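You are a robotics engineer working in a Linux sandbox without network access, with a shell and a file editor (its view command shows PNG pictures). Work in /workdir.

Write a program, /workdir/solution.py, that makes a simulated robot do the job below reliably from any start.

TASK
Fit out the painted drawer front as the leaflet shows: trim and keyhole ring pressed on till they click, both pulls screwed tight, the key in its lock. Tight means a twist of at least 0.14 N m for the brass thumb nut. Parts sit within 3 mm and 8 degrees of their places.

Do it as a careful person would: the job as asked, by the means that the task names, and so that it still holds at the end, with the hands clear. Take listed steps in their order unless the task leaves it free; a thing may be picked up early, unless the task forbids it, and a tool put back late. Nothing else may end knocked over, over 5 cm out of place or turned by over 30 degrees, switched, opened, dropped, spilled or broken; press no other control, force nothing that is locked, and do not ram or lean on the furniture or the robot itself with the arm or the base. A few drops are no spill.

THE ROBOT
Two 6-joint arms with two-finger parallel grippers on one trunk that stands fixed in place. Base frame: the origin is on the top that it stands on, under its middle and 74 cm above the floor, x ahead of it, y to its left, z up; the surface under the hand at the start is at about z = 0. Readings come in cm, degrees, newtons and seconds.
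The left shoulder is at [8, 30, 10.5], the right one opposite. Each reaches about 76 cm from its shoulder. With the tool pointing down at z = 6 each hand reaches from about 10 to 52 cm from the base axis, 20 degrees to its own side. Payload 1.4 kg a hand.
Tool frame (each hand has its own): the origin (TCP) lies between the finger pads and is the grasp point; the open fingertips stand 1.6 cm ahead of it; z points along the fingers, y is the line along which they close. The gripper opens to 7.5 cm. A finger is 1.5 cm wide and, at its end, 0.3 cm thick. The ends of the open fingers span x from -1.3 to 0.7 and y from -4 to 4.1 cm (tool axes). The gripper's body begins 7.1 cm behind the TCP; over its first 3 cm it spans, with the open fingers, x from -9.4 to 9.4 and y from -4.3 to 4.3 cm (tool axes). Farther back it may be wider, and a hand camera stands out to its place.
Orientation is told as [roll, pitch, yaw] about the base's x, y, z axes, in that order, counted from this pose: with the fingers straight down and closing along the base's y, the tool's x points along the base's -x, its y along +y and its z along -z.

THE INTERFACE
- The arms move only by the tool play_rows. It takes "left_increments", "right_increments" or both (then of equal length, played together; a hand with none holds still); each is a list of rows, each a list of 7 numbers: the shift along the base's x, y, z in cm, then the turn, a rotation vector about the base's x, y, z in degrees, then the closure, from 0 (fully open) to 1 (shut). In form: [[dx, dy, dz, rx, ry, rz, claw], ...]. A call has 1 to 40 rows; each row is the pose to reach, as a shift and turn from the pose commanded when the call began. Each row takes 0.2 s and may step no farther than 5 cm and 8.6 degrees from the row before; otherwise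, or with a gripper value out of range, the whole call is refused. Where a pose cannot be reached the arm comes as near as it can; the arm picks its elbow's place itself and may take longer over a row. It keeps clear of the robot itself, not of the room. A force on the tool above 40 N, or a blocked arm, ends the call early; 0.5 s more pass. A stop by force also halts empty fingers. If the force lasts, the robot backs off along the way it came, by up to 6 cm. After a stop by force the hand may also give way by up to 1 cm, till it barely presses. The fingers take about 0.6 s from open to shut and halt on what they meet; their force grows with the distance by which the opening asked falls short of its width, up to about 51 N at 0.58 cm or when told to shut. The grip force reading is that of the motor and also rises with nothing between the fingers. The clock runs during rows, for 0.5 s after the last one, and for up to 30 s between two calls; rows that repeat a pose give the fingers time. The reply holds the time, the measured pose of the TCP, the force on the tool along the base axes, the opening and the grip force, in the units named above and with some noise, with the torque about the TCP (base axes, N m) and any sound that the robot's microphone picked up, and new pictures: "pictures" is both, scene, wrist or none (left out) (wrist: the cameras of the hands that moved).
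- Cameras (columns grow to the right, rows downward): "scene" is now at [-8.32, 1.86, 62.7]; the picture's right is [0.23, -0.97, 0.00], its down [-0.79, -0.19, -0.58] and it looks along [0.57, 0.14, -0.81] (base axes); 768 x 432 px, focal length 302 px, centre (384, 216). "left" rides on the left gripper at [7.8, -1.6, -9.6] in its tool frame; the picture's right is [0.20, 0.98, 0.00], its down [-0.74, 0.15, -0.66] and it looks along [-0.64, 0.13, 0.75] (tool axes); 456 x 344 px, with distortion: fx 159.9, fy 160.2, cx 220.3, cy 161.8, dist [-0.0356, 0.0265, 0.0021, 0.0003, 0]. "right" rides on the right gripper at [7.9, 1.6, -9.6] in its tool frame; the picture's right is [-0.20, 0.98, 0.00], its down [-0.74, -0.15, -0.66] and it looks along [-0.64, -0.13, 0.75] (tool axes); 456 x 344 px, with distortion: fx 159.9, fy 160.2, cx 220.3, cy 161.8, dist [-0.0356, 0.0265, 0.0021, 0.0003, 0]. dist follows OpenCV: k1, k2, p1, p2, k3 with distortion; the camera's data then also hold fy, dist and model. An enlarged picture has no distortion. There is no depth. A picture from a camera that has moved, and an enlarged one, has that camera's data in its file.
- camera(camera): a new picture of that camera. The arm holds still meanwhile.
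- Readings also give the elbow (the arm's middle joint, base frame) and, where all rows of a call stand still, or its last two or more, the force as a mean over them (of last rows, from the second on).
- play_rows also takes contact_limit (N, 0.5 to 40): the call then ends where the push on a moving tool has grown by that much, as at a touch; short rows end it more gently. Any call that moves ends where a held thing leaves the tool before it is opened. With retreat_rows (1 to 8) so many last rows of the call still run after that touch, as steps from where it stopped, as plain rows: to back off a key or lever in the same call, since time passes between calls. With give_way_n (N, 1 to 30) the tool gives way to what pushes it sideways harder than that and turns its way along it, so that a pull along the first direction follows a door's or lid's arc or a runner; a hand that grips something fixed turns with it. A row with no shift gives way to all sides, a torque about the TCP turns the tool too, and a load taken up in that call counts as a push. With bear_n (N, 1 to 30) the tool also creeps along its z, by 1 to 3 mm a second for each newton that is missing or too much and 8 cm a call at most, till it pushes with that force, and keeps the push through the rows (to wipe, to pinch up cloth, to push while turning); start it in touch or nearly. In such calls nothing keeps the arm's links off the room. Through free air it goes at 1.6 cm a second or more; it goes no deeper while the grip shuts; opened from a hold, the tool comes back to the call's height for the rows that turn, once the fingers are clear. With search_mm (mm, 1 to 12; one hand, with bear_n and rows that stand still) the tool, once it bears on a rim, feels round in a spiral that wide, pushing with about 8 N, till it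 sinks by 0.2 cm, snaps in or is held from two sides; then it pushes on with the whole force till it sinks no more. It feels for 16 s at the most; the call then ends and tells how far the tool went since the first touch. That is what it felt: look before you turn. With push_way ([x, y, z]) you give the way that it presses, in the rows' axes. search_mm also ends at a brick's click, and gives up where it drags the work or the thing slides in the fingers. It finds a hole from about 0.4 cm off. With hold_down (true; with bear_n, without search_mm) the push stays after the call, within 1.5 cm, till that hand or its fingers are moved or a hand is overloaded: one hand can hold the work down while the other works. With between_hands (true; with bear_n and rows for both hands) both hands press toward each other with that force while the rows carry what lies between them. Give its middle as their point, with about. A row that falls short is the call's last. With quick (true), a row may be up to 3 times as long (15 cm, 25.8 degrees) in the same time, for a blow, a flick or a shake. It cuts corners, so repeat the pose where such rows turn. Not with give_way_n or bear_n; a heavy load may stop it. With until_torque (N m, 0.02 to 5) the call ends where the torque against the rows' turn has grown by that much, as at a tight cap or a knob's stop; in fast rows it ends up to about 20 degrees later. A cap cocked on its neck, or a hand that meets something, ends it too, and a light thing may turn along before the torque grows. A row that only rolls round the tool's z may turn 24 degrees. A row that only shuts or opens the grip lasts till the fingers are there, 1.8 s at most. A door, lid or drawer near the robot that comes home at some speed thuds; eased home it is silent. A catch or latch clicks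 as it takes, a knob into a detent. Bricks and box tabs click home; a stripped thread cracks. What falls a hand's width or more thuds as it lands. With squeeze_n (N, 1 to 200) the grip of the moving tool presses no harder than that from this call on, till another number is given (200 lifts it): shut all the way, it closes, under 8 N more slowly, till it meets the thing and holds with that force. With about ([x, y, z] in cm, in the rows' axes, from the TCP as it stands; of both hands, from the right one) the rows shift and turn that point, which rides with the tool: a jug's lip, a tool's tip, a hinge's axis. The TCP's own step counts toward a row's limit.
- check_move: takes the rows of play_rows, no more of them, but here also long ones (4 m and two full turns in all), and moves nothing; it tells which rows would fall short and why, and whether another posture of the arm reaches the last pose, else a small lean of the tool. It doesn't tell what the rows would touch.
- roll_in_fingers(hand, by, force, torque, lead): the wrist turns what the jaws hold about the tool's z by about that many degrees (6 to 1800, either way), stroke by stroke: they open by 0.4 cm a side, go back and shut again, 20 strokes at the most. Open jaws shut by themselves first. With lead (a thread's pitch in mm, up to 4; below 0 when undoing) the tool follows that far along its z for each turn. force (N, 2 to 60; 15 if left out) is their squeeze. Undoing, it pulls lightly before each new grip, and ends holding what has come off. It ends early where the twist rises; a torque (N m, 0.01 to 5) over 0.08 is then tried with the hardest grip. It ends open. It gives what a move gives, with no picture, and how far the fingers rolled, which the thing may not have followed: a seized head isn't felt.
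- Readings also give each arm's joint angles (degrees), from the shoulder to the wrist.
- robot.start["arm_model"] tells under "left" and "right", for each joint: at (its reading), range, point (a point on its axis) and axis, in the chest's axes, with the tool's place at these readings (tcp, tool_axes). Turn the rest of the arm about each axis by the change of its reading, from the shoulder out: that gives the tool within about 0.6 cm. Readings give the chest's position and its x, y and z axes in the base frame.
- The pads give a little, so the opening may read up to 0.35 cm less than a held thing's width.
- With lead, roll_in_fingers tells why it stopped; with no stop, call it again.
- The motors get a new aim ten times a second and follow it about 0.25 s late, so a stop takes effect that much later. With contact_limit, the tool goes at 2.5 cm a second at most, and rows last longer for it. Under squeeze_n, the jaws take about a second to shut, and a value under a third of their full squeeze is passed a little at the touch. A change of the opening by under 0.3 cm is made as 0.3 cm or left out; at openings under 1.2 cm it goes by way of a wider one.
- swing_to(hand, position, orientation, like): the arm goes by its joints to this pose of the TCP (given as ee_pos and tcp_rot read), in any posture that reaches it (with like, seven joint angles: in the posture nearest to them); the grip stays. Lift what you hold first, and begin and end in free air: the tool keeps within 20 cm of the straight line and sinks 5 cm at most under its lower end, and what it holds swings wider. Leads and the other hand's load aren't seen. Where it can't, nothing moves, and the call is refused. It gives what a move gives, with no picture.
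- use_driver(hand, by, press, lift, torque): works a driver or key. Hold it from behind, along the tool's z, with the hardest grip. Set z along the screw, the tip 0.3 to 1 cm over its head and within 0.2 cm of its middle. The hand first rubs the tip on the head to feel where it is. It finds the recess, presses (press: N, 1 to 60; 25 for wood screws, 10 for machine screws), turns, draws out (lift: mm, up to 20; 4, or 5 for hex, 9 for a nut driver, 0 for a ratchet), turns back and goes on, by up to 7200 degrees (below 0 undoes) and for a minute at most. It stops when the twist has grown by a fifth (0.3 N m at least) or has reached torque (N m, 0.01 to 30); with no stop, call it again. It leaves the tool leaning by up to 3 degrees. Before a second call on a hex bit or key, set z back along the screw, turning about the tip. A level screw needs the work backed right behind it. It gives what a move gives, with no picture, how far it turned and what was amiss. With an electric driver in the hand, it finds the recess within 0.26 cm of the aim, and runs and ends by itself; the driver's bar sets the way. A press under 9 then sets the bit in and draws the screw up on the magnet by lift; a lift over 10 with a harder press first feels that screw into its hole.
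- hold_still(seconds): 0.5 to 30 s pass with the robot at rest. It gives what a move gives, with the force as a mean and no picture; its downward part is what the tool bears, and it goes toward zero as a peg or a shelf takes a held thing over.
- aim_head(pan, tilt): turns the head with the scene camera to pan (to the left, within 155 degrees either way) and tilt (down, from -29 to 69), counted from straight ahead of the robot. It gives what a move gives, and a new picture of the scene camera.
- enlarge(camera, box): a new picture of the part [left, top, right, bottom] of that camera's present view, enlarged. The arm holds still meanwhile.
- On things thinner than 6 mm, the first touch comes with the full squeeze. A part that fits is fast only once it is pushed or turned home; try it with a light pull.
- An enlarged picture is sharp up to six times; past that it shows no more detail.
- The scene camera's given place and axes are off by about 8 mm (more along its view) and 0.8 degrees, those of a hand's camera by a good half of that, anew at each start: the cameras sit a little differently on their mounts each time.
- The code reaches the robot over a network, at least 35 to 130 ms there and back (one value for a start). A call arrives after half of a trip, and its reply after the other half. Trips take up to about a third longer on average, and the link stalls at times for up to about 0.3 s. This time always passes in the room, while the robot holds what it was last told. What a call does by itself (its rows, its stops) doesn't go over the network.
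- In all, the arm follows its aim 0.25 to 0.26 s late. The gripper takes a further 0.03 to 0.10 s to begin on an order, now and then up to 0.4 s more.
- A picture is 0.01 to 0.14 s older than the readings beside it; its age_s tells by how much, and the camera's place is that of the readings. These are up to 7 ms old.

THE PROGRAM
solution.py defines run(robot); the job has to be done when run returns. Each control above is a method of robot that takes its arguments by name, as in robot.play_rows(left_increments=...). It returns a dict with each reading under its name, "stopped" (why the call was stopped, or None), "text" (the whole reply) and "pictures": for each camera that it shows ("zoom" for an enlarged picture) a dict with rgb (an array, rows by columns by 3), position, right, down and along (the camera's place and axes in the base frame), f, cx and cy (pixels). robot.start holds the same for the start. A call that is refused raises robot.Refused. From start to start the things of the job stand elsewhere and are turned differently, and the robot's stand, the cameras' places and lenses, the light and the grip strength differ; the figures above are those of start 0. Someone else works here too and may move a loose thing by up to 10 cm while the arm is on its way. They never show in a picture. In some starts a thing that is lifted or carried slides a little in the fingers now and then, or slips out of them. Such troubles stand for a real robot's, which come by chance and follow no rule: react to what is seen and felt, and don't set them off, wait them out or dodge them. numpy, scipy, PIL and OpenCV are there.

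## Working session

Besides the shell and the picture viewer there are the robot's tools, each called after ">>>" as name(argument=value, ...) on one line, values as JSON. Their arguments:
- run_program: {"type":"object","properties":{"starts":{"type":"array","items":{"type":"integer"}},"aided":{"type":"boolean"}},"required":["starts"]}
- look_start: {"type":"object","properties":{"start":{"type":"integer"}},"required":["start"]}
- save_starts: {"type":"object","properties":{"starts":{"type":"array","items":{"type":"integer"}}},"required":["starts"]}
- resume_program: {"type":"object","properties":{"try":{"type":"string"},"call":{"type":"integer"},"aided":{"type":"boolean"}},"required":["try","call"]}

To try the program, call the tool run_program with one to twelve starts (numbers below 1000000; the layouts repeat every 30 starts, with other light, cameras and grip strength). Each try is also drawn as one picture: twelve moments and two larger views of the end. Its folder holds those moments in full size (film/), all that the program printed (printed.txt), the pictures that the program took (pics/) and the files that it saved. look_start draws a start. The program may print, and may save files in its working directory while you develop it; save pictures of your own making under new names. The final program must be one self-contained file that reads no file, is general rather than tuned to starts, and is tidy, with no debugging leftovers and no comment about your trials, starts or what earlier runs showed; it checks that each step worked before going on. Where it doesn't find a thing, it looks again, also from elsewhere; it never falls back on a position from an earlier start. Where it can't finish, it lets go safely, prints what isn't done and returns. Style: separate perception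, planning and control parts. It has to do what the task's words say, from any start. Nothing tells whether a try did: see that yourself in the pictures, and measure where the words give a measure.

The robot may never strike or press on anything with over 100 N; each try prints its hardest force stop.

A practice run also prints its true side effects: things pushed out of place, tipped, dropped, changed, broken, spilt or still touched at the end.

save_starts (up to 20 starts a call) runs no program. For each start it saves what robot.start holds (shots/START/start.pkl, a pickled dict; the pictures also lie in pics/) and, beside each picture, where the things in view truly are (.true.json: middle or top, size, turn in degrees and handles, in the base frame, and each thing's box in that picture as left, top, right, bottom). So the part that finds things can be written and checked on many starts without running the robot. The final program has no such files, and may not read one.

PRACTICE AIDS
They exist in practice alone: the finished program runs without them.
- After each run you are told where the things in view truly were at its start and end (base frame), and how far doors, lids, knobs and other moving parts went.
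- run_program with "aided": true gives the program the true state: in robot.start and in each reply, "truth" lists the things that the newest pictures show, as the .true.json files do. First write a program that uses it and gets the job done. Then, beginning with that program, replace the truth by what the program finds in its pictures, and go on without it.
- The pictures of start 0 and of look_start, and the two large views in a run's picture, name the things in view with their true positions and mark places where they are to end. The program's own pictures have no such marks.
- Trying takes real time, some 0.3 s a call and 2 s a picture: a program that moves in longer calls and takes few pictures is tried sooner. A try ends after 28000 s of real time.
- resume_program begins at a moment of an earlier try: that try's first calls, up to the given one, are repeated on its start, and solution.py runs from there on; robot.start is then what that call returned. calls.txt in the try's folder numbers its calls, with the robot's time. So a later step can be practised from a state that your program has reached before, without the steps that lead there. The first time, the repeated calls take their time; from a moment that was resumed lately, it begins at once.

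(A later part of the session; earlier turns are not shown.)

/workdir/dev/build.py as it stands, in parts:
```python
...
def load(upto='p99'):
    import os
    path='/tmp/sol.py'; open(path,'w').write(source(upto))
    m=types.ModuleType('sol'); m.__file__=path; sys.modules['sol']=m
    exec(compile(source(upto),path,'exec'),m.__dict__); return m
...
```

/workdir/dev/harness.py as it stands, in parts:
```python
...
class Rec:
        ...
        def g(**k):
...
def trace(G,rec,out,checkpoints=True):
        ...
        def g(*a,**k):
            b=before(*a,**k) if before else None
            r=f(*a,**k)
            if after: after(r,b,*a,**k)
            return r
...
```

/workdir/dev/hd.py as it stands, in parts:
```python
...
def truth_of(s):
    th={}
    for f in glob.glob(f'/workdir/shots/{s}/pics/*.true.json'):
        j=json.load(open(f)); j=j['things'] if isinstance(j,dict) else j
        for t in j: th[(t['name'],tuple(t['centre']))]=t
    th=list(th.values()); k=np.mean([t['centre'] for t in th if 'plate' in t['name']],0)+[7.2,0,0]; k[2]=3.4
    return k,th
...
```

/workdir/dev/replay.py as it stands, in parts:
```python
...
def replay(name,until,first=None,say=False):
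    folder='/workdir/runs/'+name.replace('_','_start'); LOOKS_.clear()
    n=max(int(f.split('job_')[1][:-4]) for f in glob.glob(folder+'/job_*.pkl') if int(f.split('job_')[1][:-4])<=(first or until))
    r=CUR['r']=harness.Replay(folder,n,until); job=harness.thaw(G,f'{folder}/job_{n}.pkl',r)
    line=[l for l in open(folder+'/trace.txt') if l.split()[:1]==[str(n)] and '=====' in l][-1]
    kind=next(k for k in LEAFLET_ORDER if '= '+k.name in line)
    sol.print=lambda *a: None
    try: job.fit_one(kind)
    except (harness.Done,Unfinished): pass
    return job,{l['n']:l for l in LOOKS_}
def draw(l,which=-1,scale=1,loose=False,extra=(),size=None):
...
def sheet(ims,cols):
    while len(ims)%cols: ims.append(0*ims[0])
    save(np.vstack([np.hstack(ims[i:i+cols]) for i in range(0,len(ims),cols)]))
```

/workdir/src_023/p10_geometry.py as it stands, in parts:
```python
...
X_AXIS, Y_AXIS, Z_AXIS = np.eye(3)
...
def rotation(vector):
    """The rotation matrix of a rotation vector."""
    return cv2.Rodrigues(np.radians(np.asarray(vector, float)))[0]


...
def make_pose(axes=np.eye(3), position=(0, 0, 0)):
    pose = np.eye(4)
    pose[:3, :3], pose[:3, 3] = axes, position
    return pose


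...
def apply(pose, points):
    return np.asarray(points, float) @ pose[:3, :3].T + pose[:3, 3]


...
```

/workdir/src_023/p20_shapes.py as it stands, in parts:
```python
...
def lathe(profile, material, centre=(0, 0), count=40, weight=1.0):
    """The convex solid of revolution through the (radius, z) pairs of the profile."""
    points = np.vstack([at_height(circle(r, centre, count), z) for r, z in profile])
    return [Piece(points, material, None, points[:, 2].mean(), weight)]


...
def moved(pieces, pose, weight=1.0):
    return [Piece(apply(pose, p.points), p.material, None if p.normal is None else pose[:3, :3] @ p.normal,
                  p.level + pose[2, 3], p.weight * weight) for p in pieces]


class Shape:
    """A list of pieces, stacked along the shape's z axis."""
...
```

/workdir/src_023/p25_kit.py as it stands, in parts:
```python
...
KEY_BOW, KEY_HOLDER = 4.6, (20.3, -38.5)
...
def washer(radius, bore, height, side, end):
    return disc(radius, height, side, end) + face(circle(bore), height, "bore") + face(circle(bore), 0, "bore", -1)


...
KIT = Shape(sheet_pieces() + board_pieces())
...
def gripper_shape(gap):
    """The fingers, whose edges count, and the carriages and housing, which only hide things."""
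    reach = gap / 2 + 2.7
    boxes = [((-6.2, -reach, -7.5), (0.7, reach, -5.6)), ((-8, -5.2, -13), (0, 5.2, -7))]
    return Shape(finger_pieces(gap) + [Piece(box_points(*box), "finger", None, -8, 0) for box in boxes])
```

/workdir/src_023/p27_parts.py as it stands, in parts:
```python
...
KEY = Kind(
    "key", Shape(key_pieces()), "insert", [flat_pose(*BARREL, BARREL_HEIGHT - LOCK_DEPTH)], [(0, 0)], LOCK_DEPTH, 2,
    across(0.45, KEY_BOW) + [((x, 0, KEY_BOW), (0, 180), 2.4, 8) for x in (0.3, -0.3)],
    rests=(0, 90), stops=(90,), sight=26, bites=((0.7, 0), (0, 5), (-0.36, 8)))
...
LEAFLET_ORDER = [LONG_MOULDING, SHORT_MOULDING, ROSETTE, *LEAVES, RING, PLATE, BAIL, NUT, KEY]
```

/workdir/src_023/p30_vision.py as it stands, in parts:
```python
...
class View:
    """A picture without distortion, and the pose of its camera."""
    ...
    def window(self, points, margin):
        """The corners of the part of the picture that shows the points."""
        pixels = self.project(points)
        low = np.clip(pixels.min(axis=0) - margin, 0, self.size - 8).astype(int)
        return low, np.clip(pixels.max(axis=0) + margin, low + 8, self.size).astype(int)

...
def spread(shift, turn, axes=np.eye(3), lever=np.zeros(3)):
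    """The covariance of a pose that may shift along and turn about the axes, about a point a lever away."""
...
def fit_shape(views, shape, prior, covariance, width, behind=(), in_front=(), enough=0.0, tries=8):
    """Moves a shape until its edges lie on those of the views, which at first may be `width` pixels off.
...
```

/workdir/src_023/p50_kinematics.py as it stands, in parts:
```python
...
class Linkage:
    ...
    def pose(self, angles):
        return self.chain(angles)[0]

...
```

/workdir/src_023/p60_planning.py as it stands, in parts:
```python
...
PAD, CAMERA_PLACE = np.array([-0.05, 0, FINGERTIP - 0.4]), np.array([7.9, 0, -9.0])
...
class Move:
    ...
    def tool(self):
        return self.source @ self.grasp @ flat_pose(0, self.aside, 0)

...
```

```bash
cd /workdir && sed -n '124,128p;244,247p' runs/023_start5/calls.txt | cut -c1-300; for r in 020 021 023; do for d in runs/${r}_start*; do awk -v d=${d##*/} '/=====/{k=$5} k=="keyhole" && /plan/{side=($0 ~ / left /)?"L":"R"; n=split($0,a," "); y=$(NF-2) " " $(NF-1)} k=="keyhole" && / sink /{s=$0; sub(/.* sink /,"",s); sub(/F.*/,"",s); S=s} k=="keyhole" && /wriggle/{s=$0; sub(/.*wriggle /,"",s); sub(/F.*/,"",s); print d,side,y,$1,S,"W",s}' $d/trace.txt; done; done | sed -E 's/\[ +/[/g; s/ +/ /g; s/_start/_/; s/([^0-9])0\.([0-9])/\1.\2/g' | awk '{print $1,$2,$3,$4,$5,$6,$7,$8,"|",$13,$14,$15,$16}' | head -80
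```

```text
124 109.2 s enlarge
125 109.3 s enlarge
126 126.7 s play_rows
127 126.7 s enlarge
128 126.8 s enlarge
244 256.2 s enlarge
245 273.1 s play_rows
246 273.2 s enlarge
247 273.2 s enlarge
020_0 L y-75 l0 745 [-.08 -.02 .68 | [.01 .01 -.05 -.27
020_0 L y-75 l0 765 [-.01 -.06 .41 | W [-0. -.06 -.38
020_1 L y-60 l15 481 [-.02 0. .29 | [.13 -.02 -.22 .03
020_11 L y-60 l15 1892 [.06 -.02 .78 | [.01 .05 -.01 -.39
020_11 L y-60 l15 1906 [-.08 .05 .78 | [.01 .08 -.04 .06
020_11 L y-60 l15 1917 [-.09 .06 .73 | [.01 .08 -.01 -0.
020_12 L y-60 l8 792 [.02 -.06 .37 | [-.01 -.11 -.24 -.27
020_14 L y-75 l0 402 [.15 .02 .78 | [-.04 -.01 -.03 -.16
020_14 L y-75 l0 422 [.18 -.03 .7 | [0. .02 .03 -.49
020_14 L y-75 l0 439 [.08 .09 .72 | [.02 .04 -.01 -.63
020_14 L y-75 l0 462 [.01 .12 .71 | [-.01 .03 -.01 -.5
020_14 L y-75 l0 504 [.18 .1 .18 | [0. -.01 -.07 -.07
020_17 L y-60 l22 495 [.14 .01 .72 | [.01 -.05 -.08 -.45
020_2 L y-75 l0 697 [.06 -.06 .22 | [.1 .09 -.13 -.11
020_4 L y-90 l15 454 [-.11 .06 .17 | [.13 .05 -.14 .48
020_5 L y-75 l22 470 [.08 -.08 .81 | [.14 -.23 0. -.77
020_5 L y-75 l22 481 [-.04 -.05 .08 | [-0. -.01 .01 -.38
021_0 L y-45 l0 109 [-.02 0. .1 | [.05 -.03 -.03 -.22
021_12 L y-45 l8 524 [.04 .06 .75 | [0. .03 -0. -.36
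021_12 L y-45 l8 535 [.09 -.01 .12 | [-.02 -.05 -.02 -.28
021_4 L y-15 l15 71 [-.09 .01 .77 | [.02 -.01 -.08 -.23
021_4 L y-15 l15 91 [.05 -.05 .3 | [-.1 .04 -.2 0.
021_5 L y-75 l22 149 [.04 -.06 .19 | [-.02 -.04 -.08 -.38
023_0 L y-45 l8 29 [.03 -.04 .15 | [-.03 -.07 -.09 -.22
023_10 L y-45 l0 76 [-0. -.01 .71 | [0. .02 -.04 -.57
023_10 L y-45 l0 90 [.05 -.1 .3 | [-.04 .05 -.23 .22
023_12 L y-45 l8 255 [.06 .02 .35 | W [.04 -.05 -.24
023_2 L y-45 l0 51 [.02 .01 .22 | [.02 -.05 -.11 .14
023_3 L y-45 l8 53 [.04 .02 .3 | [-0. -.02 -.22 -.22
023_4 L y-15 l15 53 [-.02 -.1 .77 | [.01 -.02 -.04 -.29
023_4 L y-15 l15 70 [-.02 -.01 .75 | [-.07 .01 -.65 .12
023_5 L y-75 l22 123 [.06 -.14 .8 | [-.04 0. -.01 -.52
023_5 L y-75 l22 187 [.03 -.16 .79 | [.19 -.33 -.01 -.89
023_5 R y30 l0 242 [.03 .04 .75 | [-.04 -.01 -.01 .3
023_5 R y30 l0 259 [.01 .02 .76 | [-.02 -.03 -.01 .15
023_5 R y30 l0 282 [.15 .02 .76 | [-.03 -.06 -.03 .53
023_5 R y30 l0 296 [-.1 .03 .76 | [-.03 -.03 -.03 .16
023_5 R y30 l0 316 [.08 -.04 .77 | [-.02 -.04 -.03 .53
023_5 R y30 l0 330 [-.03 .09 .73 | [-.02 -.02 -.02 .43
023_5 R y30 l0 350 [-.12 -.12 .77 | W [-.03 -.02 -.03
```

```bash
cd /workdir && for s in 0 4 2 3 9 15 10 12; do echo "== $s"; awk '/===== key cpu/{k=1} k' runs/023_start$s/trace.txt | grep -E "plan|sink|rub|wriggle|press|measure|PRESS|SETB" | awk '{$2="";$3="";print}' | sed -E 's/\[ +/[/g; s/ +/ /g; s/([^0-9])0\.([0-9])/\1.\2/g; s/loc\[[^]]*\]//; s/M\[[^]]*\]//' | awk '/plan/{p=$0;next} /sink/&&p{sub(/.*-> seat/,"",p); print "  seat",p; p=""; go=1} go' | head -8 | cut -c1-150; done
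```

```text
== 0
  seat  [.4 0. -1.2] y180 t0 [.4 -.1 3.74] y90 l8 .1s
72 sink [-.1 .06 2.39 .65 -.12 .11] F[.4 1.7 3.4]  gap.45 g51.3 s[.01 .05 -.92]
87 rub False calls 15 [.07 .02 -.05 .62 -.49 -.66] F[-.5 -.9 1.5]  gap.45 g50.8 s[-.2 .02 -.85]
109 sink [-.13 .04 1.53 -.83 .4 -.18] F[1.5 2.2 1.2]  gap.45 g51.2 s[.01 -.02 -.04]
109 rub True calls 0 [0. 0. 0. 0. 0. 0.] F[1.5 2.2 1.2]  gap.45 g51.2 s[.01 -.02 -.04]
110 wriggle [-.02 .01 -.68 .2 -.2 .16] F[-1. -1.6 -.8]  gap.45 g51.1 s[.04 -.04 .05]
119 press 22 clicked False [-.17 -.09 -.26] F[-1.5 -1.2 21.2]  gap.45 g50.8 s[.17 .07 -4.66]
124 measure  m.88 -> key [.54 -.08 -.96] y180 t1 q.51 d [.14 -.08 .24 .07 .94 -.39]
== 4
  seat  [.4 0. -1.2] y0 t0 [.4 -.25 3.65] y90 l38 .1s
118 sink [-0. .06 2.14 .98 -.48 -.12] F[2.2 1.8 2. ]  gap.45 g57.1 s[.11 .04 -.59]
133 rub False calls 15 [.05 .02 .06 .73 -.27 -.11] F[-2.2 -3.6 -.5]  gap.45 g57.4 s[-.21 .1 -.51]
146 sink [.04 .14 1.54 .5 -.25 .08] F[1. 3.4 .7]  gap.45 g57.1 s[-.02 -.03 -.04]
146 rub True calls 0 [0. 0. 0. 0. 0. 0.] F[1. 3.4 .7]  gap.45 g57.1 s[-.02 -.03 -.04]
147 wriggle [-.05 .1 .29 1.23 -.27 .16] F[-2.5 -4.1 -1.1]  gap.45 g56.9 s[.04 -.14 -.94]
169 sink [.04 .11 1.32 -.45 .17 .05] F[-.3 -1.6 -1.1]  gap.45 g57.0 s[-0. -.1 .19]
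169 rub True calls 0 [0. 0. 0. 0. 0. 0.] F[-.3 -1.6 -1.1]  gap.45 g57.0 s[-0. -.1 .19]
== 2
  seat  [.4 0. -1.2] y180 t0 [.4 -.1 3.74] y90 l8 .1s
83 sink [.1 -.15 2.31 .67 -.12 .46] F[2.3 1.1 6.2]  gap.43 g49.9 s[0. .04 -.85]
98 rub False calls 15 [-.12 .01 -.01 .52 -1.21 -.26] F[-1.2 -2.9 2.4]  gap.43 g50.0 s[-.21 .03 -.82]
111 sink [.07 -.2 1.43 -.11 .38 -0. ] F[.8 1.1 .3]  gap.43 g50.1 s[.04 .03 0. ]
111 rub True calls 0 [0. 0. 0. 0. 0. 0.] F[.8 1.1 .3]  gap.43 g50.1 s[.04 .03 0. ]
112 wriggle [.07 .09 -.69 .31 -.09 -.03] F[-.1 -.2 .4]  gap.43 g49.6 s[-.02 -.07 .09]
121 press 22 clicked False [-.09 -.06 -.43] F[-1.2 -.6 21.7]  gap.43 g50.2 s[.07 .04 -4.65]
126 measure  m.87 -> key [.51 -.23 -1.01] y179 t2 q.50 d [.11 -.23 .19 1.43 1.95 -.61]
== 3
  seat  [.4 0. -1.2] y0 t0 [.4 -.14 3.73] y90 l15 .1s
89 sink [.04 .08 2.14 .25 -.2 -.17] F[1.1 1.6 3. ]  gap.42 g55.0 s[.05 .05 -.71]
104 rub False calls 15 [-.25 .07 .04 .43 -.65 -.18] F[-1.6 -2.2 -.3]  gap.42 g55.0 s[-.06 .1 -.67]
129 sink [.09 -.02 1.4 -.21 .15 .12] F[.5 1.8 -.1]  gap.42 g54.2 s[.02 -.01 .08]
129 rub True calls 0 [0. 0. 0. 0. 0. 0.] F[.5 1.8 -.1]  gap.42 g54.2 s[.02 -.01 .08]
130 wriggle [-.12 .06 -.18 .83 -.34 .17] F[-2.2 -3.3 -1.2]  gap.42 g54.4 s[.12 -.07 -.35]
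142 press 22 clicked False [-.15 -.27 -.87] F[-1.7 -5.1 21. ]  gap.42 g54.9 s[.25 .13 -6.73]
147 measure  m.91 -> key [.36 -.1 -1.06] y1 t0 q.87 d [-.04 -.1 .14 .14 .31 .97]
== 9
  seat  [.4 0. -1.2] y180 t0 [.4 -.1 3.74] y90 l8 .1s
48 sink [-.05 -.14 1.56 .2 .11 .2 ] F[-.6 -.6 -.9]  gap.44 g59.6 s[-.07 .02 -.08]
48 rub True calls 0 [0. 0. 0. 0. 0. 0.] F[-.6 -.6 -.9]  gap.44 g59.6 s[-.07 .02 -.08]
49 wriggle [-.03 .01 -.44 .23 -.18 .06] F[.3 -.5 -1. ]  gap.44 g59.3 s[-.04 .01 -.23]
59 press 22 clicked False [-.01 -.2 -.72] F[-1.4 -2.5 22. ]  gap.44 g60.3 s[.02 .15 -5.37]
64 measure  m.86 -> key [.38 -.01 -1.36] y180 t1 q.52 d [-.02 -.01 -.16 .46 -1.04 -.44]
== 15
  seat  [.4 0. -1.2] y180 t0 [.4 -.1 3.74] y90 l8 .1s
110 sink [.07 .15 2.11 .78 -.27 -.1 ] F[-1.4 -1.1 3.1]  gap.44 g51.1 s[.04 .04 -.63]
116 rub True calls 6 [-.11 -.15 -.59 -.36 .34 -.09] F[.2 -.2 -.1]  gap.44 g51.3 s[-.05 .04 -.04]
117 wriggle [-.05 -.02 -.48 .5 -.51 .12] F[-.8 .3 0. ]  gap.44 g50.6 s[.02 .03 -.16]
126 press 22 clicked False [-.06 -.09 -.53] F[-2.1 -2.4 21.4]  gap.44 g50.4 s[.08 .09 -4.96]
131 measure  m.83 -> key [.38 .02 -1.47] y179 t1 q.50 d [-.02 .02 -.27 .36 -.37 -.65]
== 10
  seat  [.4 0. -1.2] y180 t0 [.4 -.14 3.73] y90 l15 .1s
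119 sink [-.1 .12 2.28 .48 -.36 .2 ] F[.9 .7 4.1]  gap.43 g50.6 s[.16 -.01 -.8 ]
134 rub False calls 15 [.06 .18 .01 .4 -.75 -0. ] F[-2.1 -4.7 .2]  gap.43 g50.9 s[-.2 0. -.78]
147 sink [-.05 .04 1.47 .24 .16 -.12] F[.1 .2 .1]  gap.43 g50.6 s[-.03 -.02 .04]
147 rub True calls 0 [0. 0. 0. 0. 0. 0.] F[.1 .2 .1]  gap.43 g50.6 s[-.03 -.02 .04]
148 wriggle [-0. .03 -.28 .72 -.25 0. ] F[-.3 -2.6 -1. ]  gap.43 g50.6 s[-.02 -.07 -.28]
159 press 22 clicked False [-.05 -.26 -.46] F[-1.4 -5.5 22.5]  gap.43 g51.0 s[.06 .15 -6.17]
164 measure  m.84 -> key [.35 -.16 -.89] y180 t1 q.67 d [-.05 -.16 .31 1.11 .67 -.05]
== 12
  seat  [.4 0. -1.2] y180 t0 [.4 -.1 3.74] y90 l8 .1s
306 sink [-.07 -.14 2.19 .59 .06 -.51] F[.4 .4 4.1]  gap.45 g51.1 s[.1 -.02 -.75]
321 rub False calls 15 [.06 .1 -.02 .51 -.74 -.1 ] F[-1.9 -4.5 2.2]  gap.45 g50.6 s[-.15 .04 -.71]
334 sink [-0. -.14 1.53 .25 .04 .03] F[-.1 .2 -1.1]  gap.45 g51.1 s[-.04 .03 -.07]
334 rub True calls 0 [0. 0. 0. 0. 0. 0.] F[-.1 .2 -1.1]  gap.45 g51.1 s[-.04 .03 -.07]
335 wriggle [-.02 .02 -.43 .82 -.07 .04] F[-.7 -1.8 -.7]  gap.45 g50.8 s[-.01 -.01 -.24]
344 press 22 clicked False [-.14 -.22 -.7 ] F[-2.6 -3.5 22.3]  gap.45 g51.1 s[.15 .12 -4.83]
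349 measure  m.89 -> key [.39 -.18 -.88] y-180 t1 q.64 d [-.01 -.18 .32 1.13 -.26 .13]
```

```bash
cd /workdir && cat src/p35_finding.py
```

```text
# ======================================================================================
# Perception: finding the kit and its loose parts
# ======================================================================================

# The tones of the parts' materials, how widely they scatter, and the materials that have them.
LOOKS = [((0.28, 1.0, 2.35), (0.07, 0.22, 0.17), ("brass", "brass_face", "bore", "gold", "orange")),
         ((0.29, 0.41, 2.05), (0.06, 0.1, 0.17), ("walnut", "walnut_side")),
         ((-0.7, -0.18, 2.3), (0.2, 0.2, 0.18), ("teal", "teal_side")),
         ((0.08, 0.18, 2.36), (0.04, 0.09, 0.1), ("key", "key_face"))]
LOOK_OF = np.array([next((i for i, look in enumerate(LOOKS) if name in look[2]), -1) for name in MATERIALS])
GROUND_SCATTER = np.array([0.035, 0.08, 0.13], np.float32)
SEARCHED = rectangle(30, 55, (5, 0))


def within(points, outline):
    return np.all((points[..., :2] > outline.min(axis=0)) & (points[..., :2] < outline.max(axis=0)), axis=-1)


def is_upright_key(kind, pose):
    return kind is KEY and tilt_of(pose) < 45


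def in_socket(kind, pose, sockets=(KEY_IN_HOLDER, *KEY.seats)):
    """Whether this is the key in its holder or its lock, the only places where it can stand."""
    return is_upright_key(kind, pose) and any(np.linalg.norm((pose - socket)[:2, 3]) < 0.8 for socket in sockets)


def in_holder(kind, pose):
    return in_socket(kind, pose, [KEY_IN_HOLDER])


def find_kit(view):
    """The fit of the kit to a view given in the base frame, by way of the board's paint."""
    cell, half = 0.5, 140
    places = np.dstack([*(np.indices((2 * half, 2 * half)) - half) * cell + [[[30]], [[0]]],
                        np.full((2 * half, 2 * half), -TABLE_LEVEL)])
    pixels = view.project(places)
    warmth = tones(view.sample(pixels))[..., :2].sum(axis=2)
    painted = (warmth > np.median(warmth) + 0.7) & view.inside(pixels)
    guesses = []
    for yaw in range(-45, 46, 3):
        stencil = np.zeros((121, 121), np.float32)
        corners = apply(flat_pose(0, 0, 0, yaw), at_height(BOARD_OUTLINE, 0))[:, 1::-1] / cell + 60
        cv2.fillPoly(stencil, [np.round(corners).astype(np.int32)], 1)
        stencil = 2 * stencil - cv2.dilate(stencil, np.ones((9, 9)))
        cover = cv2.filter2D(painted.astype(np.float32), -1, stencil, borderType=cv2.BORDER_CONSTANT)
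        guesses.append((cover.max(), flat_pose(*places.reshape(-1, 3)[cover.argmax()], yaw)))
    guess = max(guesses, key=lambda guess: guess[0])[1]
    return fit_shape([view], KIT, guess, spread(np.array([1.5, 1.5, 0.8]), np.array([0.8, 0.8, 2])), 9, enough=0.8, tries=12)


def find_leaflet(view):
    """The pose of the leaflet that stands behind the sheet, by the brightness of its margin."""
    along, ends = np.linspace(0.05, 0.95, 10), np.ones(10)
    shares, widths = np.r_[along, along, ends, 0 * ends], np.r_[ends, -ends, 2 * along - 1, 2 * along - 1]
    outward = leaflet_points(np.repeat([0, 0, 1, -1], 10) / 60, np.repeat([1, -1, 0, 0], 10) / 42)
    places = np.array(list(itertools.product(np.arange(23.5, 36, 0.4), np.arange(-25, 25, 0.5), [TABLE_LEVEL])))
    guesses = []
    for yaw in range(-10, 11, 2):
        inner, outer = (view.project(places[:, None] + apply(flat_pose(0, 0, 0, yaw), leaflet_points(shares, widths) + side * outward))
                        for side in SIGNS[::-1])
        steps = np.clip(tones(view.sample(inner))[..., 2] - tones(view.sample(outer))[..., 2], -0.1, 0.1)
        scores = (steps * view.inside(outer)).sum(axis=1)
        guesses.append((scores.max(), flat_pose(*places[scores.argmax()], yaw)))
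    return max(guesses, key=lambda guess: guess[0])[1]


def smooth_field(places, values, scatter):
    """A polynomial function of place through most of the values."""
    x, y = ((places[:, :2] - places[:, :2].mean(axis=0)) / (places[:, :2].std(axis=0) + 2)).T.astype(np.float32)
    terms = np.stack([np.ones_like(x), x, y, x * x, x * y, y * y, x ** 3, x ** 4], axis=1)
    middle, some = np.median(values, axis=0), slice(None, None, len(x) // 2000 + 1)
    factors = np.zeros((8, 3))
    for width in (8, 5, 3, 2, 1.5, 1.5):
        misses = (values[some] - middle - terms[some] @ factors) / (scatter * width)
        weighted = terms[some] / (1 + (misses ** 2).sum(axis=1, keepdims=True)) ** 2
        factors = np.linalg.solve(weighted.T @ terms[some] + 2 * np.eye(8), weighted.T @ (values[some] - middle))
    return middle + terms @ factors.astype(np.float32)


class Finder:
    """Finds the parts that a view shows besides the known scenery and the bodies of the robot."""

    def __init__(self, view, scenery, relief, robot):
        self.view, self.scenery, self.relief, self.robot = view, [(scenery, np.eye(4))], relief, robot
        self.coarse = coarse = view.halved() if view.focal > 250 else view
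        drawing = Drawing(coarse, self.scenery + robot)
        materials, self.levels = drawing.material_map(), drawing.level_map()
        self.places = coarse.on_level(np.dstack(np.indices(materials.shape)[::-1]) + 0.5, self.levels[..., None])
        tone = tones(coarse.smooth)
        sheet = materials == MATERIALS.index("sheet")
        if sheet.sum() > 200:
            tone += tones(COLOURS["sheet"]) - np.median(tone[sheet], axis=0)
        self.table = materials == MATERIALS.index("table")
        self.strangeness = np.full(materials.shape, np.nan, np.float32)
        for name in (*GROUNDS, "ply_edge", "block_side", "paint_side"):
            shown = materials == MATERIALS.index(name)
            usual = shown & within(self.places, rectangle(24, 49, (3, 0)))
            if usual.sum() > 30:
                field = smooth_field(self.places[usual], tone[usual], GROUND_SCATTER)
                expected = np.tile(np.median(field, axis=0), (shown.sum(), 1))
                expected[usual[shown]] = field
                self.strangeness[shown] = np.linalg.norm((tone[shown] - expected) / GROUND_SCATTER, axis=1)
        self.odds = np.array([np.minimum(self.strangeness, 4.0) - np.linalg.norm((tone - np.float32(mean)) / np.float32(scatter), axis=2)
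                              for mean, scatter, _ in LOOKS])
        self.odds = np.clip(np.nan_to_num(self.odds) / 1.5, -1, 1)
        borders = cv2.morphologyEx(materials, cv2.MORPH_GRADIENT, np.ones((3, 3))) > 0
        self.odds[:, borders] *= 0.45

    def clutter(self):
        """A relief of the foreign things on the table, whose height is guessed."""
        pixels = self.coarse.project(Relief.places())
        foreign = self.coarse.sample(pixels, (self.table & (self.strangeness > 2.5)).astype(np.uint8)) * self.coarse.inside(pixels)
        foreign = cv2.morphologyEx(foreign, cv2.MORPH_OPEN, Relief.brush(0.9))
        foreign = cv2.morphologyEx(foreign, cv2.MORPH_CLOSE, np.ones((31, 31)))
        relief = Relief()
        relief.heights += 4 * foreign
        return relief

    def stencils(self, kind, pose):
        """The corner of a window round the part, and for each look the pixels in it that would have it."""
        low, high = self.coarse.window(apply(pose, kind.shape.corners), 1)
        looks = LOOK_OF[Drawing(self.coarse.cropped(low, high), [(kind.shape, pose)]).material_map()]
        return low, [(look, (looks == look).astype(np.float32)) for look in np.unique(looks) if look >= 0]

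    def support(self, kind, pose, reach):
        """The best shift of the part within the reach, the pixels that then speak for it, and its area."""
        low, stencils = self.stencils(kind, pose)
        if not stencils:
            return np.zeros(2), 0, 1
        first = np.maximum(low - reach, 0)
        last = low + stencils[0][1].shape[::-1] + reach
        window = np.s_[first[1]:last[1], first[0]:last[0]]
        odds = self.odds[(slice(None), *window)]
        higher = self.levels[window] > apply(pose, kind.shape.points)[:, 2].min() + 0.5
        least = np.where(higher, -0.15, -1).astype(np.float32)
        shared = odds[[look for look, _ in stencils]].max(axis=0)
        votes = sum(cv2.matchTemplate(np.maximum((odds[look] + shared) / 2, least), stencil, cv2.TM_CCORR)
                    for look, stencil in stencils)
        _, most, _, corner = cv2.minMaxLoc(votes)
        return first + corner - low, most, sum(stencil.sum() for _, stencil in stencils)

    def guesses(self, kind, rows, columns):
        """The likeliest poses of a kind of part on a blob of pixels."""
        pixels, level = np.c_[columns, rows] + 0.5, self.levels[rows, columns].min()
        places = self.coarse.on_level(pixels, level + 0.7)
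        middle, centre = places.mean(axis=0), (kind.shape.low + kind.shape.high) / 2
        along = np.linalg.eigh(np.cov(places[:, :2].T))[1][:, 1]
        reach = (np.ptp(pixels, axis=0) / 2).astype(int) + 3
        best, step = [], 30 if kind.shape.radius < 2 else 15
        for tilt in kind.rests:
            found = []
            for yaw in np.arange(0, 360 / (kind.symmetry if tilt % 180 == 0 else 1), step):
                axes = rotation((np.degrees(np.arctan2(along[1], along[0])) + yaw) * Z_AXIS) @ rotation(tilt * Y_AXIS)
                height = level - ((kind.shape.points - centre) @ axes[2]).min()
                pose = make_pose(axes, self.coarse.on_level(pixels.mean(axis=0), height) - axes @ centre)
                shift, votes, area = self.support(kind, pose, reach)
                if area > 6 * len(pixels):
                    break
                target = self.coarse.on_level(pixels.mean(axis=0) + shift, height)
                found.append((votes / self.coarse.scale(middle) ** 2, votes / area, make_pose(axes, target - axes @ centre)))
            best += sorted(found, key=lambda guess: -guess[0])[:2 if tilt % 180 else 1 if kind.spins > 1 else 4]
        return best

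    def fitted(self, kind, pose, expected=False):
        """The part of this kind that fits best near the pose. If it isn't expected there, its colours must fit too."""
        if is_upright_key(kind, pose) and not in_socket(kind, pose):
            return Part(kind, pose, 0.0)
        width = 0.7 * self.view.scale(pose[:3, 3])
        view = self.view.cropped(*self.view.window(apply(pose, kind.shape.corners), width + 12))
        shift, tilt = (0.1, 1) if in_socket(kind, pose) else (0.5, 8 if tilt_of(pose) > 5 else 3)
        fit = fit_shape([view], kind.shape, pose, spread(np.array([shift, shift, 0.15]), np.array([tilt, tilt, 10])),
                        width, self.scenery, self.robot, SURE_QUALITY if expected else 0, 5)
        _, votes, area = self.support(kind, fit.pose, 0)
        quality = fit.match * (1 if expected else min(1, max(votes, 0) / area / 0.6))
        return Part(kind, fit.pose, quality, max(votes, 1) * (max(fit.match, 0.01) / self.coarse.scale(pose[:3, 3])) ** 2)

    def refitted(self, part):
        """The part as this picture shows it, if it still lies about where it was believed to."""
        poses = turns_of(KEY_IN_HOLDER, 8)[:4] if in_holder(part.kind, part.pose) else [part.pose]
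        return max((self.fitted(part.kind, pose, True) for pose in poses), key=lambda fit: fit.quality)

    def explain(self, kinds, rows, columns):
        """The parts that could make a blob, the likeliest first."""
        guesses = [(*guess, kind) for kind in kinds for guess in self.guesses(kind, rows, columns) if guess[1] > 0.15]
        most = max((guess[0] for guess in guesses), default=0)
        parts = [self.fitted(kind, landing) for area, _, pose, kind in guesses if area > 0.55 * most
                 for landing in self.relief.landings(kind.shape, pose, pose[:3, 3] - self.view.pose[:3, 3])]
        parts = [part for part in parts if part.quality > LEAST_QUALITY and self.view.shows(part.outline())]
        return sorted(parts, key=lambda part: -part.evidence)

    def strike_out(self, part, blobs):
        drawn = Drawing(self.coarse, [(part.kind.shape, part.pose)]).ids > 0
        about = cv2.dilate(drawn.astype(np.uint8), np.ones((5, 5))) > 0
        self.odds[:, drawn], self.strangeness[about], blobs[about] = 0, 0, 0

    def search(self, kinds, expected=()):
        """For each thing in view that may be one of these kinds of part, the ways to explain it."""
        looks = np.unique([LOOK_OF[MATERIALS.index(piece.material)] for kind in kinds for piece in kind.shape.pieces])
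        blobs = ((self.odds[looks].max(axis=0) > 0.5) & within(self.places, SEARCHED)).astype(np.uint8)
        blobs = cv2.morphologyEx(cv2.morphologyEx(blobs, cv2.MORPH_CLOSE, np.ones((3, 3))), cv2.MORPH_OPEN, np.ones((3, 3)))
        refits = [self.refitted(part) for part in expected]
        things = [[part] for part in refits if part.is_sure()]
        for thing in things:
            self.strike_out(thing[0], blobs)
        for _ in range(60):
            count, labels, sizes, middles = cv2.connectedComponentsWithStats(blobs)
            areas = [size / self.coarse.scale(self.places[int(row), int(column)]) ** 2
                     for size, (column, row) in zip(sizes[1:, cv2.CC_STAT_AREA], middles[1:])]
            if count < 2 or max(areas) < 1.0:
                break
            rows, columns = np.nonzero(labels == 1 + np.argmax(areas))
            parts = self.explain(kinds, rows, columns)
            if parts:
                things.append(parts)
                self.strike_out(parts[0], blobs)
            else:
                blobs[rows, columns] = 0
        for part in refits:
            same = [thing for thing in things if np.linalg.norm(thing[0].middle() - part.middle()) < 1.5]
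            if not same:
                things.append([part])
            elif part.quality > LEAST_QUALITY and not part.is_sure():
                same[0][:] = sorted([*same[0], part], key=lambda other: -other.evidence)
        return things


def survey(bench, view, robot, doubted=()):
    """Adds to the bench the parts that the view shows, and looks anew at those in doubt."""
    kinds = [kind for kind in LEAFLET_ORDER if kind is not KEY and bench.free_seats(kind)] or [KEY]
    hidden = (Drawing(view, robot).ids > 0).astype(np.uint8)
    plain = [part for part in bench.loose() if view.shows(part.outline()) and view.scale(part.middle()) > 10
             and view.sample(view.project(part.outline()[None]), hidden).mean() < 0.2]
    expected = [part for part in bench.loose() if part in doubted or part in plain and part.quality < SURE_QUALITY]
    finder = Finder(view, bench.scenery(expected), bench.relief(expected), robot)
    bench.revise(finder.search(kinds, expected), expected)
    return finder
```

```bash
cd /workdir/dev && cat hd.py | head -30; cat > t.py <<'EOF'
from replay import *
j,L=replay('023_10',170,100)
print(sorted(L))
import json
ims=[]
def crop(l,extra,pts,w=520):
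    v=l['views'][-1]; lo,hi=v.window(pts,14); c=(lo+hi)//2; r=int(max(hi-lo)//2)
    im=draw(l,-1,3,extra=extra); raw=cv2.resize(v.rgb,None,fx=3,fy=3,interpolation=cv2.INTER_CUBIC)
    out=[]
    for I in (raw,im):
        I=cv2.copyMakeBorder(I,3*r,3*r,3*r,3*r,cv2.BORDER_CONSTANT)
        out.append(cv2.resize(I[3*c[1]:3*(c[1]+2*r),3*c[0]:3*(c[0]+2*r)],(w,w),interpolation=cv2.INTER_AREA))
    return out
seat=KEY.seats[0]
l=L[164]; ims+=crop(l,[(KEY.shape,seat)],apply(seat,KEY.shape.skin))
l=L[118]; ims+=crop(l,[],apply(l['tool']@l['grip'],KEY.shape.skin))
sheet(ims,2)
EOF
python3 t.py
```

```text
"""offline head data of run 16"""
from tools import *
import json

def truth_of(s):
    th={}
    for f in glob.glob(f'/workdir/shots/{s}/pics/*.true.json'):
        j=json.load(open(f)); j=j['things'] if isinstance(j,dict) else j
        for t in j: th[(t['name'],tuple(t['centre']))]=t
    th=list(th.values()); k=np.mean([t['centre'] for t in th if 'plate' in t['name']],0)+[7.2,0,0]; k[2]=3.4
    return k,th
def mosaic16(s):
    L=load(16,s); p=[o for n,k,o in L if n=='aim_head'][1]['pictures']['scene']
    Z=[o['pictures']['zoom'] for n,k,o in L if k.get('camera')=='scene']
    f=3*p['f']; c=3*np.array([p['cx'],p['cy']]); im=cv2.resize(p['rgb'],None,fx=3,fy=3,interpolation=cv2.INTER_CUBIC); lo=[];hi=[]
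    for z in sorted(Z,key=lambda z:z['f']):
        k=f/z['f']; o=c-k*np.array([z['cx'],z['cy']]); M=np.array([[k,0,o[0]+.5*k-.5],[0,k,o[1]+.5*k-.5]])
        w=cv2.warpAffine(z['rgb'],M,im.shape[1::-1],flags=cv2.INTER_CUBIC,borderMode=cv2.BORDER_REPLICATE); m=cv2.warpAffine(np.ones(z['rgb'].shape[:2],'u1'),M,im.shape[1::-1],flags=cv2.INTER_NEAREST)>0
        im[m]=w[m]; lo.append(o); hi.append(o+k*np.array([768,432]))
    lo=np.maximum(np.min(lo,0),0).astype(int); hi=np.max(hi,0).astype(int)
    o=[o for n,k,o in L if n=='aim_head'][1]
    return View(im[lo[1]:hi[1],lo[0]:hi[0]].copy(),f,c-lo,cam_pose(p)),L,o
[103, 106, 112, 115, 118, 136, 140, 143, 146, 150, 164]
```

View /workdir/pics/o.png

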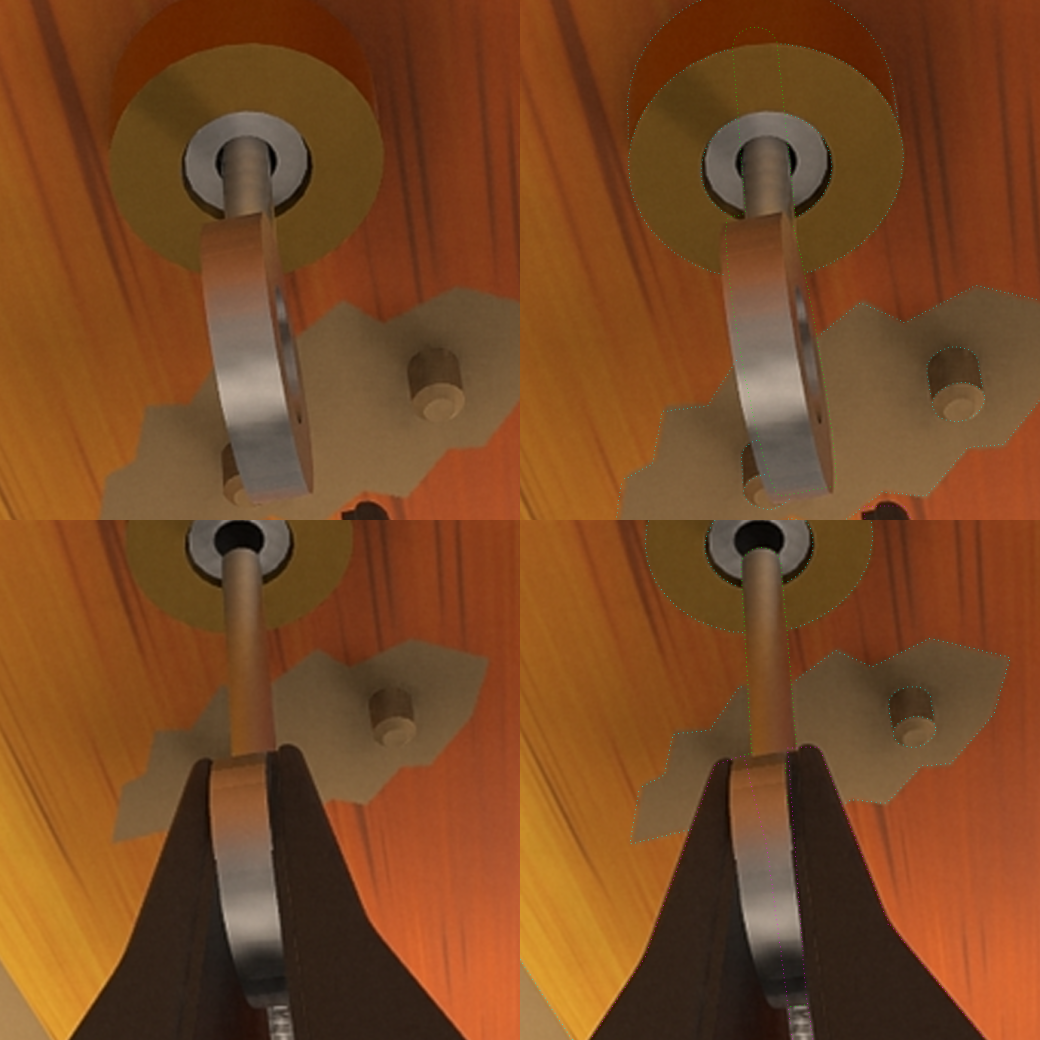

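```bash
cd /workdir/dev && python3 - <<'EOF'
from hd import *
for s in (0,3,10):
    k,th=truth_of(s)
    for t in th:
        if 'key' in t['name'].lower() or 'ring' in t['name'].lower(): print(s,{a:b for a,b in t.items() if a!='box'})
EOF
cat > t.py <<'EOF'
from replay import *
import pickle,sol
out=[]
for name,last in (('023_10',164),('023_12',349),('023_0',124),('023_2',126),('023_3',147),('023_9',64),('023_15',131)):
    first=int([l for l in open('/workdir/runs/'+name.replace('_','_start')+'/trace.txt') if '===== key cpu' in l][0].split()[0])
    j,L=replay(name,last+1,first)
    for n,l in L.items():
        out.append(dict(name=name,n=n,last=n==last,views=[(v.rgb,v.focal,v.centre,v.pose) for v in l['views']],tool=l['tool'],gap=l['gap'],held=l['held'] is not None,grip=l['grip'],parts=[(k.name,p,s) for k,p,s in l['parts']]))
    print(name,sorted(L))
pickle.dump(out,open('/workdir/pics/keyfit.pkl','wb'))
EOF
python3 t.py
```

```text
0 {'name': 'drawer key', 'centre': [49.5, -36.5, 4.3], 'size': [2.4, 0.5, 5.8], 'yaw': -90.0, 'tilt': 0, 'foot_top_z': [1.4, 7.2]}
3 {'name': 'drawer key', 'centre': [49.5, -26.5, 4.3], 'size': [2.4, 0.5, 5.8], 'yaw': -90.0, 'tilt': 0, 'foot_top_z': [1.4, 7.2]}
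10 {'name': 'drawer key', 'centre': [44.5, -26.5, 4.3], 'size': [2.4, 0.5, 5.8], 'yaw': -90.0, 'tilt': 0, 'foot_top_z': [1.4, 7.2]}
023_10 [103, 106, 112, 115, 118, 136, 140, 143, 146, 150, 164]
023_12 [282, 285, 290, 293, 296, 299, 302, 305, 323, 327, 330, 333, 337, 349]
023_0 [43, 46, 49, 56, 59, 62, 65, 68, 71, 89, 93, 96, 99, 102, 105, 108, 112, 124]
023_2 [64, 67, 70, 76, 79, 82, 100, 104, 107, 110, 114, 126]
023_3 [67, 70, 73, 79, 82, 85, 88, 106, 110, 113, 116, 119, 122, 125, 128, 132, 147]
023_9 [22, 25, 32, 38, 41, 44, 47, 51, 64]
023_15 [83, 86, 91, 94, 97, 100, 103, 106, 109, 119, 131]
```

```bash
cd /workdir/dev && cat > t.py <<'EOF'
from hd import *
import pickle,sol
D=pickle.load(open('/workdir/pics/keyfit.pkl','rb')); K={k.name:k for k in LEAFLET_ORDER}
def keyshape(R=1.185,T=.48,r=.228,b=.55,tip=.12,ch=.15):
    bow = moved(washer(R, b, T, "key", "key_face"), make_pose(rotation(90 * Y_AXIS), (-T/2, 0, KEY_BOW)))
    return Shape(lathe([(tip, 0), (r, ch), (r, KEY_BOW - R+.005)], "key") + bow)
def scen(d): return Shape(KIT.pieces+[q for n,p,s in d['parts'] if n!='key' for q in moved(K[n].shape.pieces,p,0)])
if __name__=='__main__':
  seat=KEY.seats[0]
  for kw in ({},dict(R=1.2,T=.5),dict(R=1.2,T=.5,r=.24),dict(R=1.2,T=.5,r=.25),dict(R=1.2,T=.51,r=.24),dict(R=1.2,T=.5,r=.24,b=.6),dict(R=1.2,T=.5,r=.24,b=.5)):
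    S=keyshape(**kw); row=[]
    for d in D:
        if d['last']:
            v=View(*d['views'][-1]); B=[(scen(d),np.eye(4))]; F=[(gripper_shape(d['gap']),d['tool'])]
            f=fit_shape([v],S,seat,spread(np.array([.1,.1,.3]),np.array([1.5,1.5,5])),20,B,F,1,6)
            row.append('%5.2f/%.2f'%(f.pose[2,3]+1.2,f.match))
    print(*row,kw)
EOF
python3 t.py
```

```text
 0.14/0.85 -0.04/0.73  0.25/0.94 -0.15/0.54  0.18/0.87 -0.19/0.78 -0.30/0.75 {}
 0.06/0.83  0.08/0.85  0.10/0.96  0.07/0.94  0.08/0.89  0.06/0.75 -0.41/0.72 {'R': 1.2, 'T': 0.5}
 0.03/0.83  0.04/0.83  0.09/0.94  0.08/0.93  0.06/0.86 -0.33/0.75 -0.41/0.74 {'R': 1.2, 'T': 0.5, 'r': 0.24}
 0.03/0.83  0.04/0.85  0.08/0.90  0.08/0.90  0.07/0.86 -0.33/0.77 -0.42/0.77 {'R': 1.2, 'T': 0.5, 'r': 0.25}
 0.01/0.82  0.04/0.86  0.09/0.94  0.07/0.92  0.06/0.89 -0.33/0.73 -0.40/0.71 {'R': 1.2, 'T': 0.51, 'r': 0.24}
 0.01/0.84  0.03/0.84  0.09/0.95  0.08/0.93  0.06/0.86 -0.33/0.76 -0.45/0.75 {'R': 1.2, 'T': 0.5, 'r': 0.24, 'b': 0.6}
 0.02/0.84 -0.03/0.77  0.09/0.95  0.07/0.93  0.07/0.85 -0.34/0.76 -0.40/0.74 {'R': 1.2, 'T': 0.5, 'r': 0.24, 'b': 0.5}
```

```bash
cd /workdir/dev && cp t.py keydim.py && cat > t.py <<'EOF'
from keydim import *
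seat=KEY.seats[0]
want={('023_10',136),('023_12',323),('023_0',89),('023_2',100),('023_3',106),('023_10',150),('023_12',337),('023_0',112),('023_2',114),('023_3',132)}
for d in D:
    if (d['name'],d['n']) in want:
        V=[View(*v) for v in d['views']]; B=[(scen(d),np.eye(4))]; F=[(gripper_shape(d['gap']),d['tool'])]; tool=d['tool']; grip=d['grip']; row=[]
        for kw in ({},dict(R=1.2,T=.5),dict(R=1.2,T=.5,r=.24),dict(R=1.2,T=.5,r=.25),dict(R=1.2,T=.5,r=.24,tip=.15,ch=.2)):
            sl=spread(np.array([0.3, 0.1, 0.3]), np.array([1.5, 5, 1.5]), tool[:3, :3], tool[:3, :3] @ (PAD - grip[:3, 3]))
            f=fit_shape(V,keyshape(**kw),tool@grip,sl,15,B,F,1,4)
            e=f.pose[:3,3]-seat[:3,3]; row.append('%5.2f %5.2f %4.2f/%.2f |'%(*e,f.match))
        print(d['name'],d['n'],*row)
EOF
python3 t.py
```

```text
023_10 136  0.03  0.27 2.16/0.76 |  0.03  0.31 2.12/0.77 |  0.08  0.71 2.39/0.76 |  0.10  0.77 2.34/0.72 |  0.04  0.37 2.06/0.75 |
023_10 150  0.05 -0.09 1.35/0.84 |  0.05 -0.10 1.28/0.82 |  0.10  0.32 1.26/0.81 |  0.15  0.62 1.11/0.75 |  0.11  0.33 1.24/0.81 |
023_12 323  0.01  0.19 2.13/0.79 |  0.02  0.24 2.05/0.81 |  0.04  0.27 2.03/0.81 |  0.05  0.27 2.04/0.75 |  0.04  0.29 2.04/0.83 |
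023_12 337  0.04 -0.06 1.26/0.85 |  0.04 -0.03 1.18/0.87 |  0.10  0.33 1.18/0.86 |  0.12  0.49 1.15/0.80 |  0.10  0.31 1.17/0.86 |
023_0 89  0.09  0.27 2.17/0.78 |  0.08  0.23 2.24/0.74 |  0.08  0.23 2.28/0.71 |  0.10  0.33 2.13/0.71 |  0.09  0.27 2.20/0.71 |
023_0 112  0.01 -0.02 0.99/0.82 |  0.02  0.02 0.87/0.85 |  0.08  0.38 0.85/0.88 |  0.09  0.54 0.85/0.85 |  0.07  0.35 0.85/0.86 |
023_2 100  0.03  0.12 2.23/0.88 |  0.02  0.04 2.34/0.89 |  0.05  0.23 2.10/0.81 |  0.04  0.05 2.36/0.72 |  0.02  0.06 2.33/0.81 |
023_2 114  0.01 -0.21 0.95/0.82 |  0.02 -0.12 0.85/0.86 |  0.06  0.14 0.85/0.89 |  0.08  0.34 0.84/0.85 |  0.06  0.13 0.84/0.88 |
023_3 106 -0.04  0.11 2.14/0.77 | -0.03  0.16 2.08/0.79 | -0.01  0.27 1.97/0.73 | -0.07  0.13 2.13/0.57 | -0.03  0.21 2.07/0.69 |
023_3 132  0.04  0.05 1.37/0.69 |  0.08  0.33 1.58/0.72 |  0.10  0.38 1.28/0.68 |  0.10  0.44 1.28/0.66 |  0.13  0.57 1.51/0.71 |
```

```bash
cd /workdir/dev && cat > t.py <<'EOF'
from replay import *
seat=KEY.seats[0]
for name,last,calls in (('023_10',164,(136,150)),('023_12',349,(323,337)),('023_0',124,(89,112)),('023_2',126,(100,114)),('023_3',147,(106,132)),('023_9',64,(51,)),('023_15',131,(119,))):
    first=int([l for l in open('/workdir/runs/'+name.replace('_','_start')+'/trace.txt') if '===== key cpu' in l][0].split()[0])
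    j,L=replay(name,last+1,first)
    n0=min(n for n,l in L.items() if l['held'] is not None); g=L[n0]['first']
    print(name,'first',g[:3,3].round(2),'fit',L[n0]['grip'][:3,3].round(2),*[(n,((L[n]['tool']@g)[:3,3]-seat[:3,3]).round(2)) for n in calls])
EOF
python3 t.py; grep -A8 '===== key cpu' ../runs/023_start{10,0}/trace.txt | grep -E "measure|set_gap|descend" | cut -d- -f2- | cut -c1-190
```

```text
023_10 first [1.14 0.   4.7 ] fit [1.07 0.02 4.77] (136, array([0.03, 0.14, 2.27])) (150, array([ 0.06, -0.23,  1.46]))
023_12 first [0.59 0.   4.94] fit [0.52 0.04 5.  ] (323, array([0.04, 0.05, 2.27])) (337, array([ 0.06, -0.21,  1.38]))
023_0 first [0.58 0.   4.77] fit [0.57 0.02 4.8 ] (89, array([0.1 , 0.11, 2.45])) (112, array([ 0.02, -0.26,  1.29]))
023_2 first [ 0.52 -0.    4.55] fit [ 0.63 -0.    4.6 ] (100, array([0.05, 0.2 , 2.46])) (114, array([ 0.05, -0.06,  1.27]))
023_3 first [ 1.07 -0.    4.57] fit [0.95 0.02 4.55] (106, array([-0.01, -0.05,  2.15])) (132, array([ 0.05, -0.24,  1.42]))
023_9 first [ 0.66 -0.    4.49] fit [0.6  0.01 4.4 ] (51, array([ 0.01, -0.06,  1.01]))
023_15 first [ 0.38 -0.    4.84] fit [0.45 0.01 4.91] (119, array([-0.06, -0.1 ,  1.11]))
 103    114   256   measure loc[ 0.04 -0.33  0.08  0.47  0.2  -0.79] m0.91 -> key [ 20.2  -38.47  -1.97] y-3 t1 q0.60 d [-0.1   0.03  0.03 -0.18  0.89 -2.63]
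  46     59   118   measure loc[-0.81 -0.6  -0.06  0.7   0.16 -0.06] m0.96 -> key [ 20.31 -38.35  -1.65] y-0 t1 q0.92 d [ 0.01  0.15  0.35 -1.19  0.21 -0.23]
```

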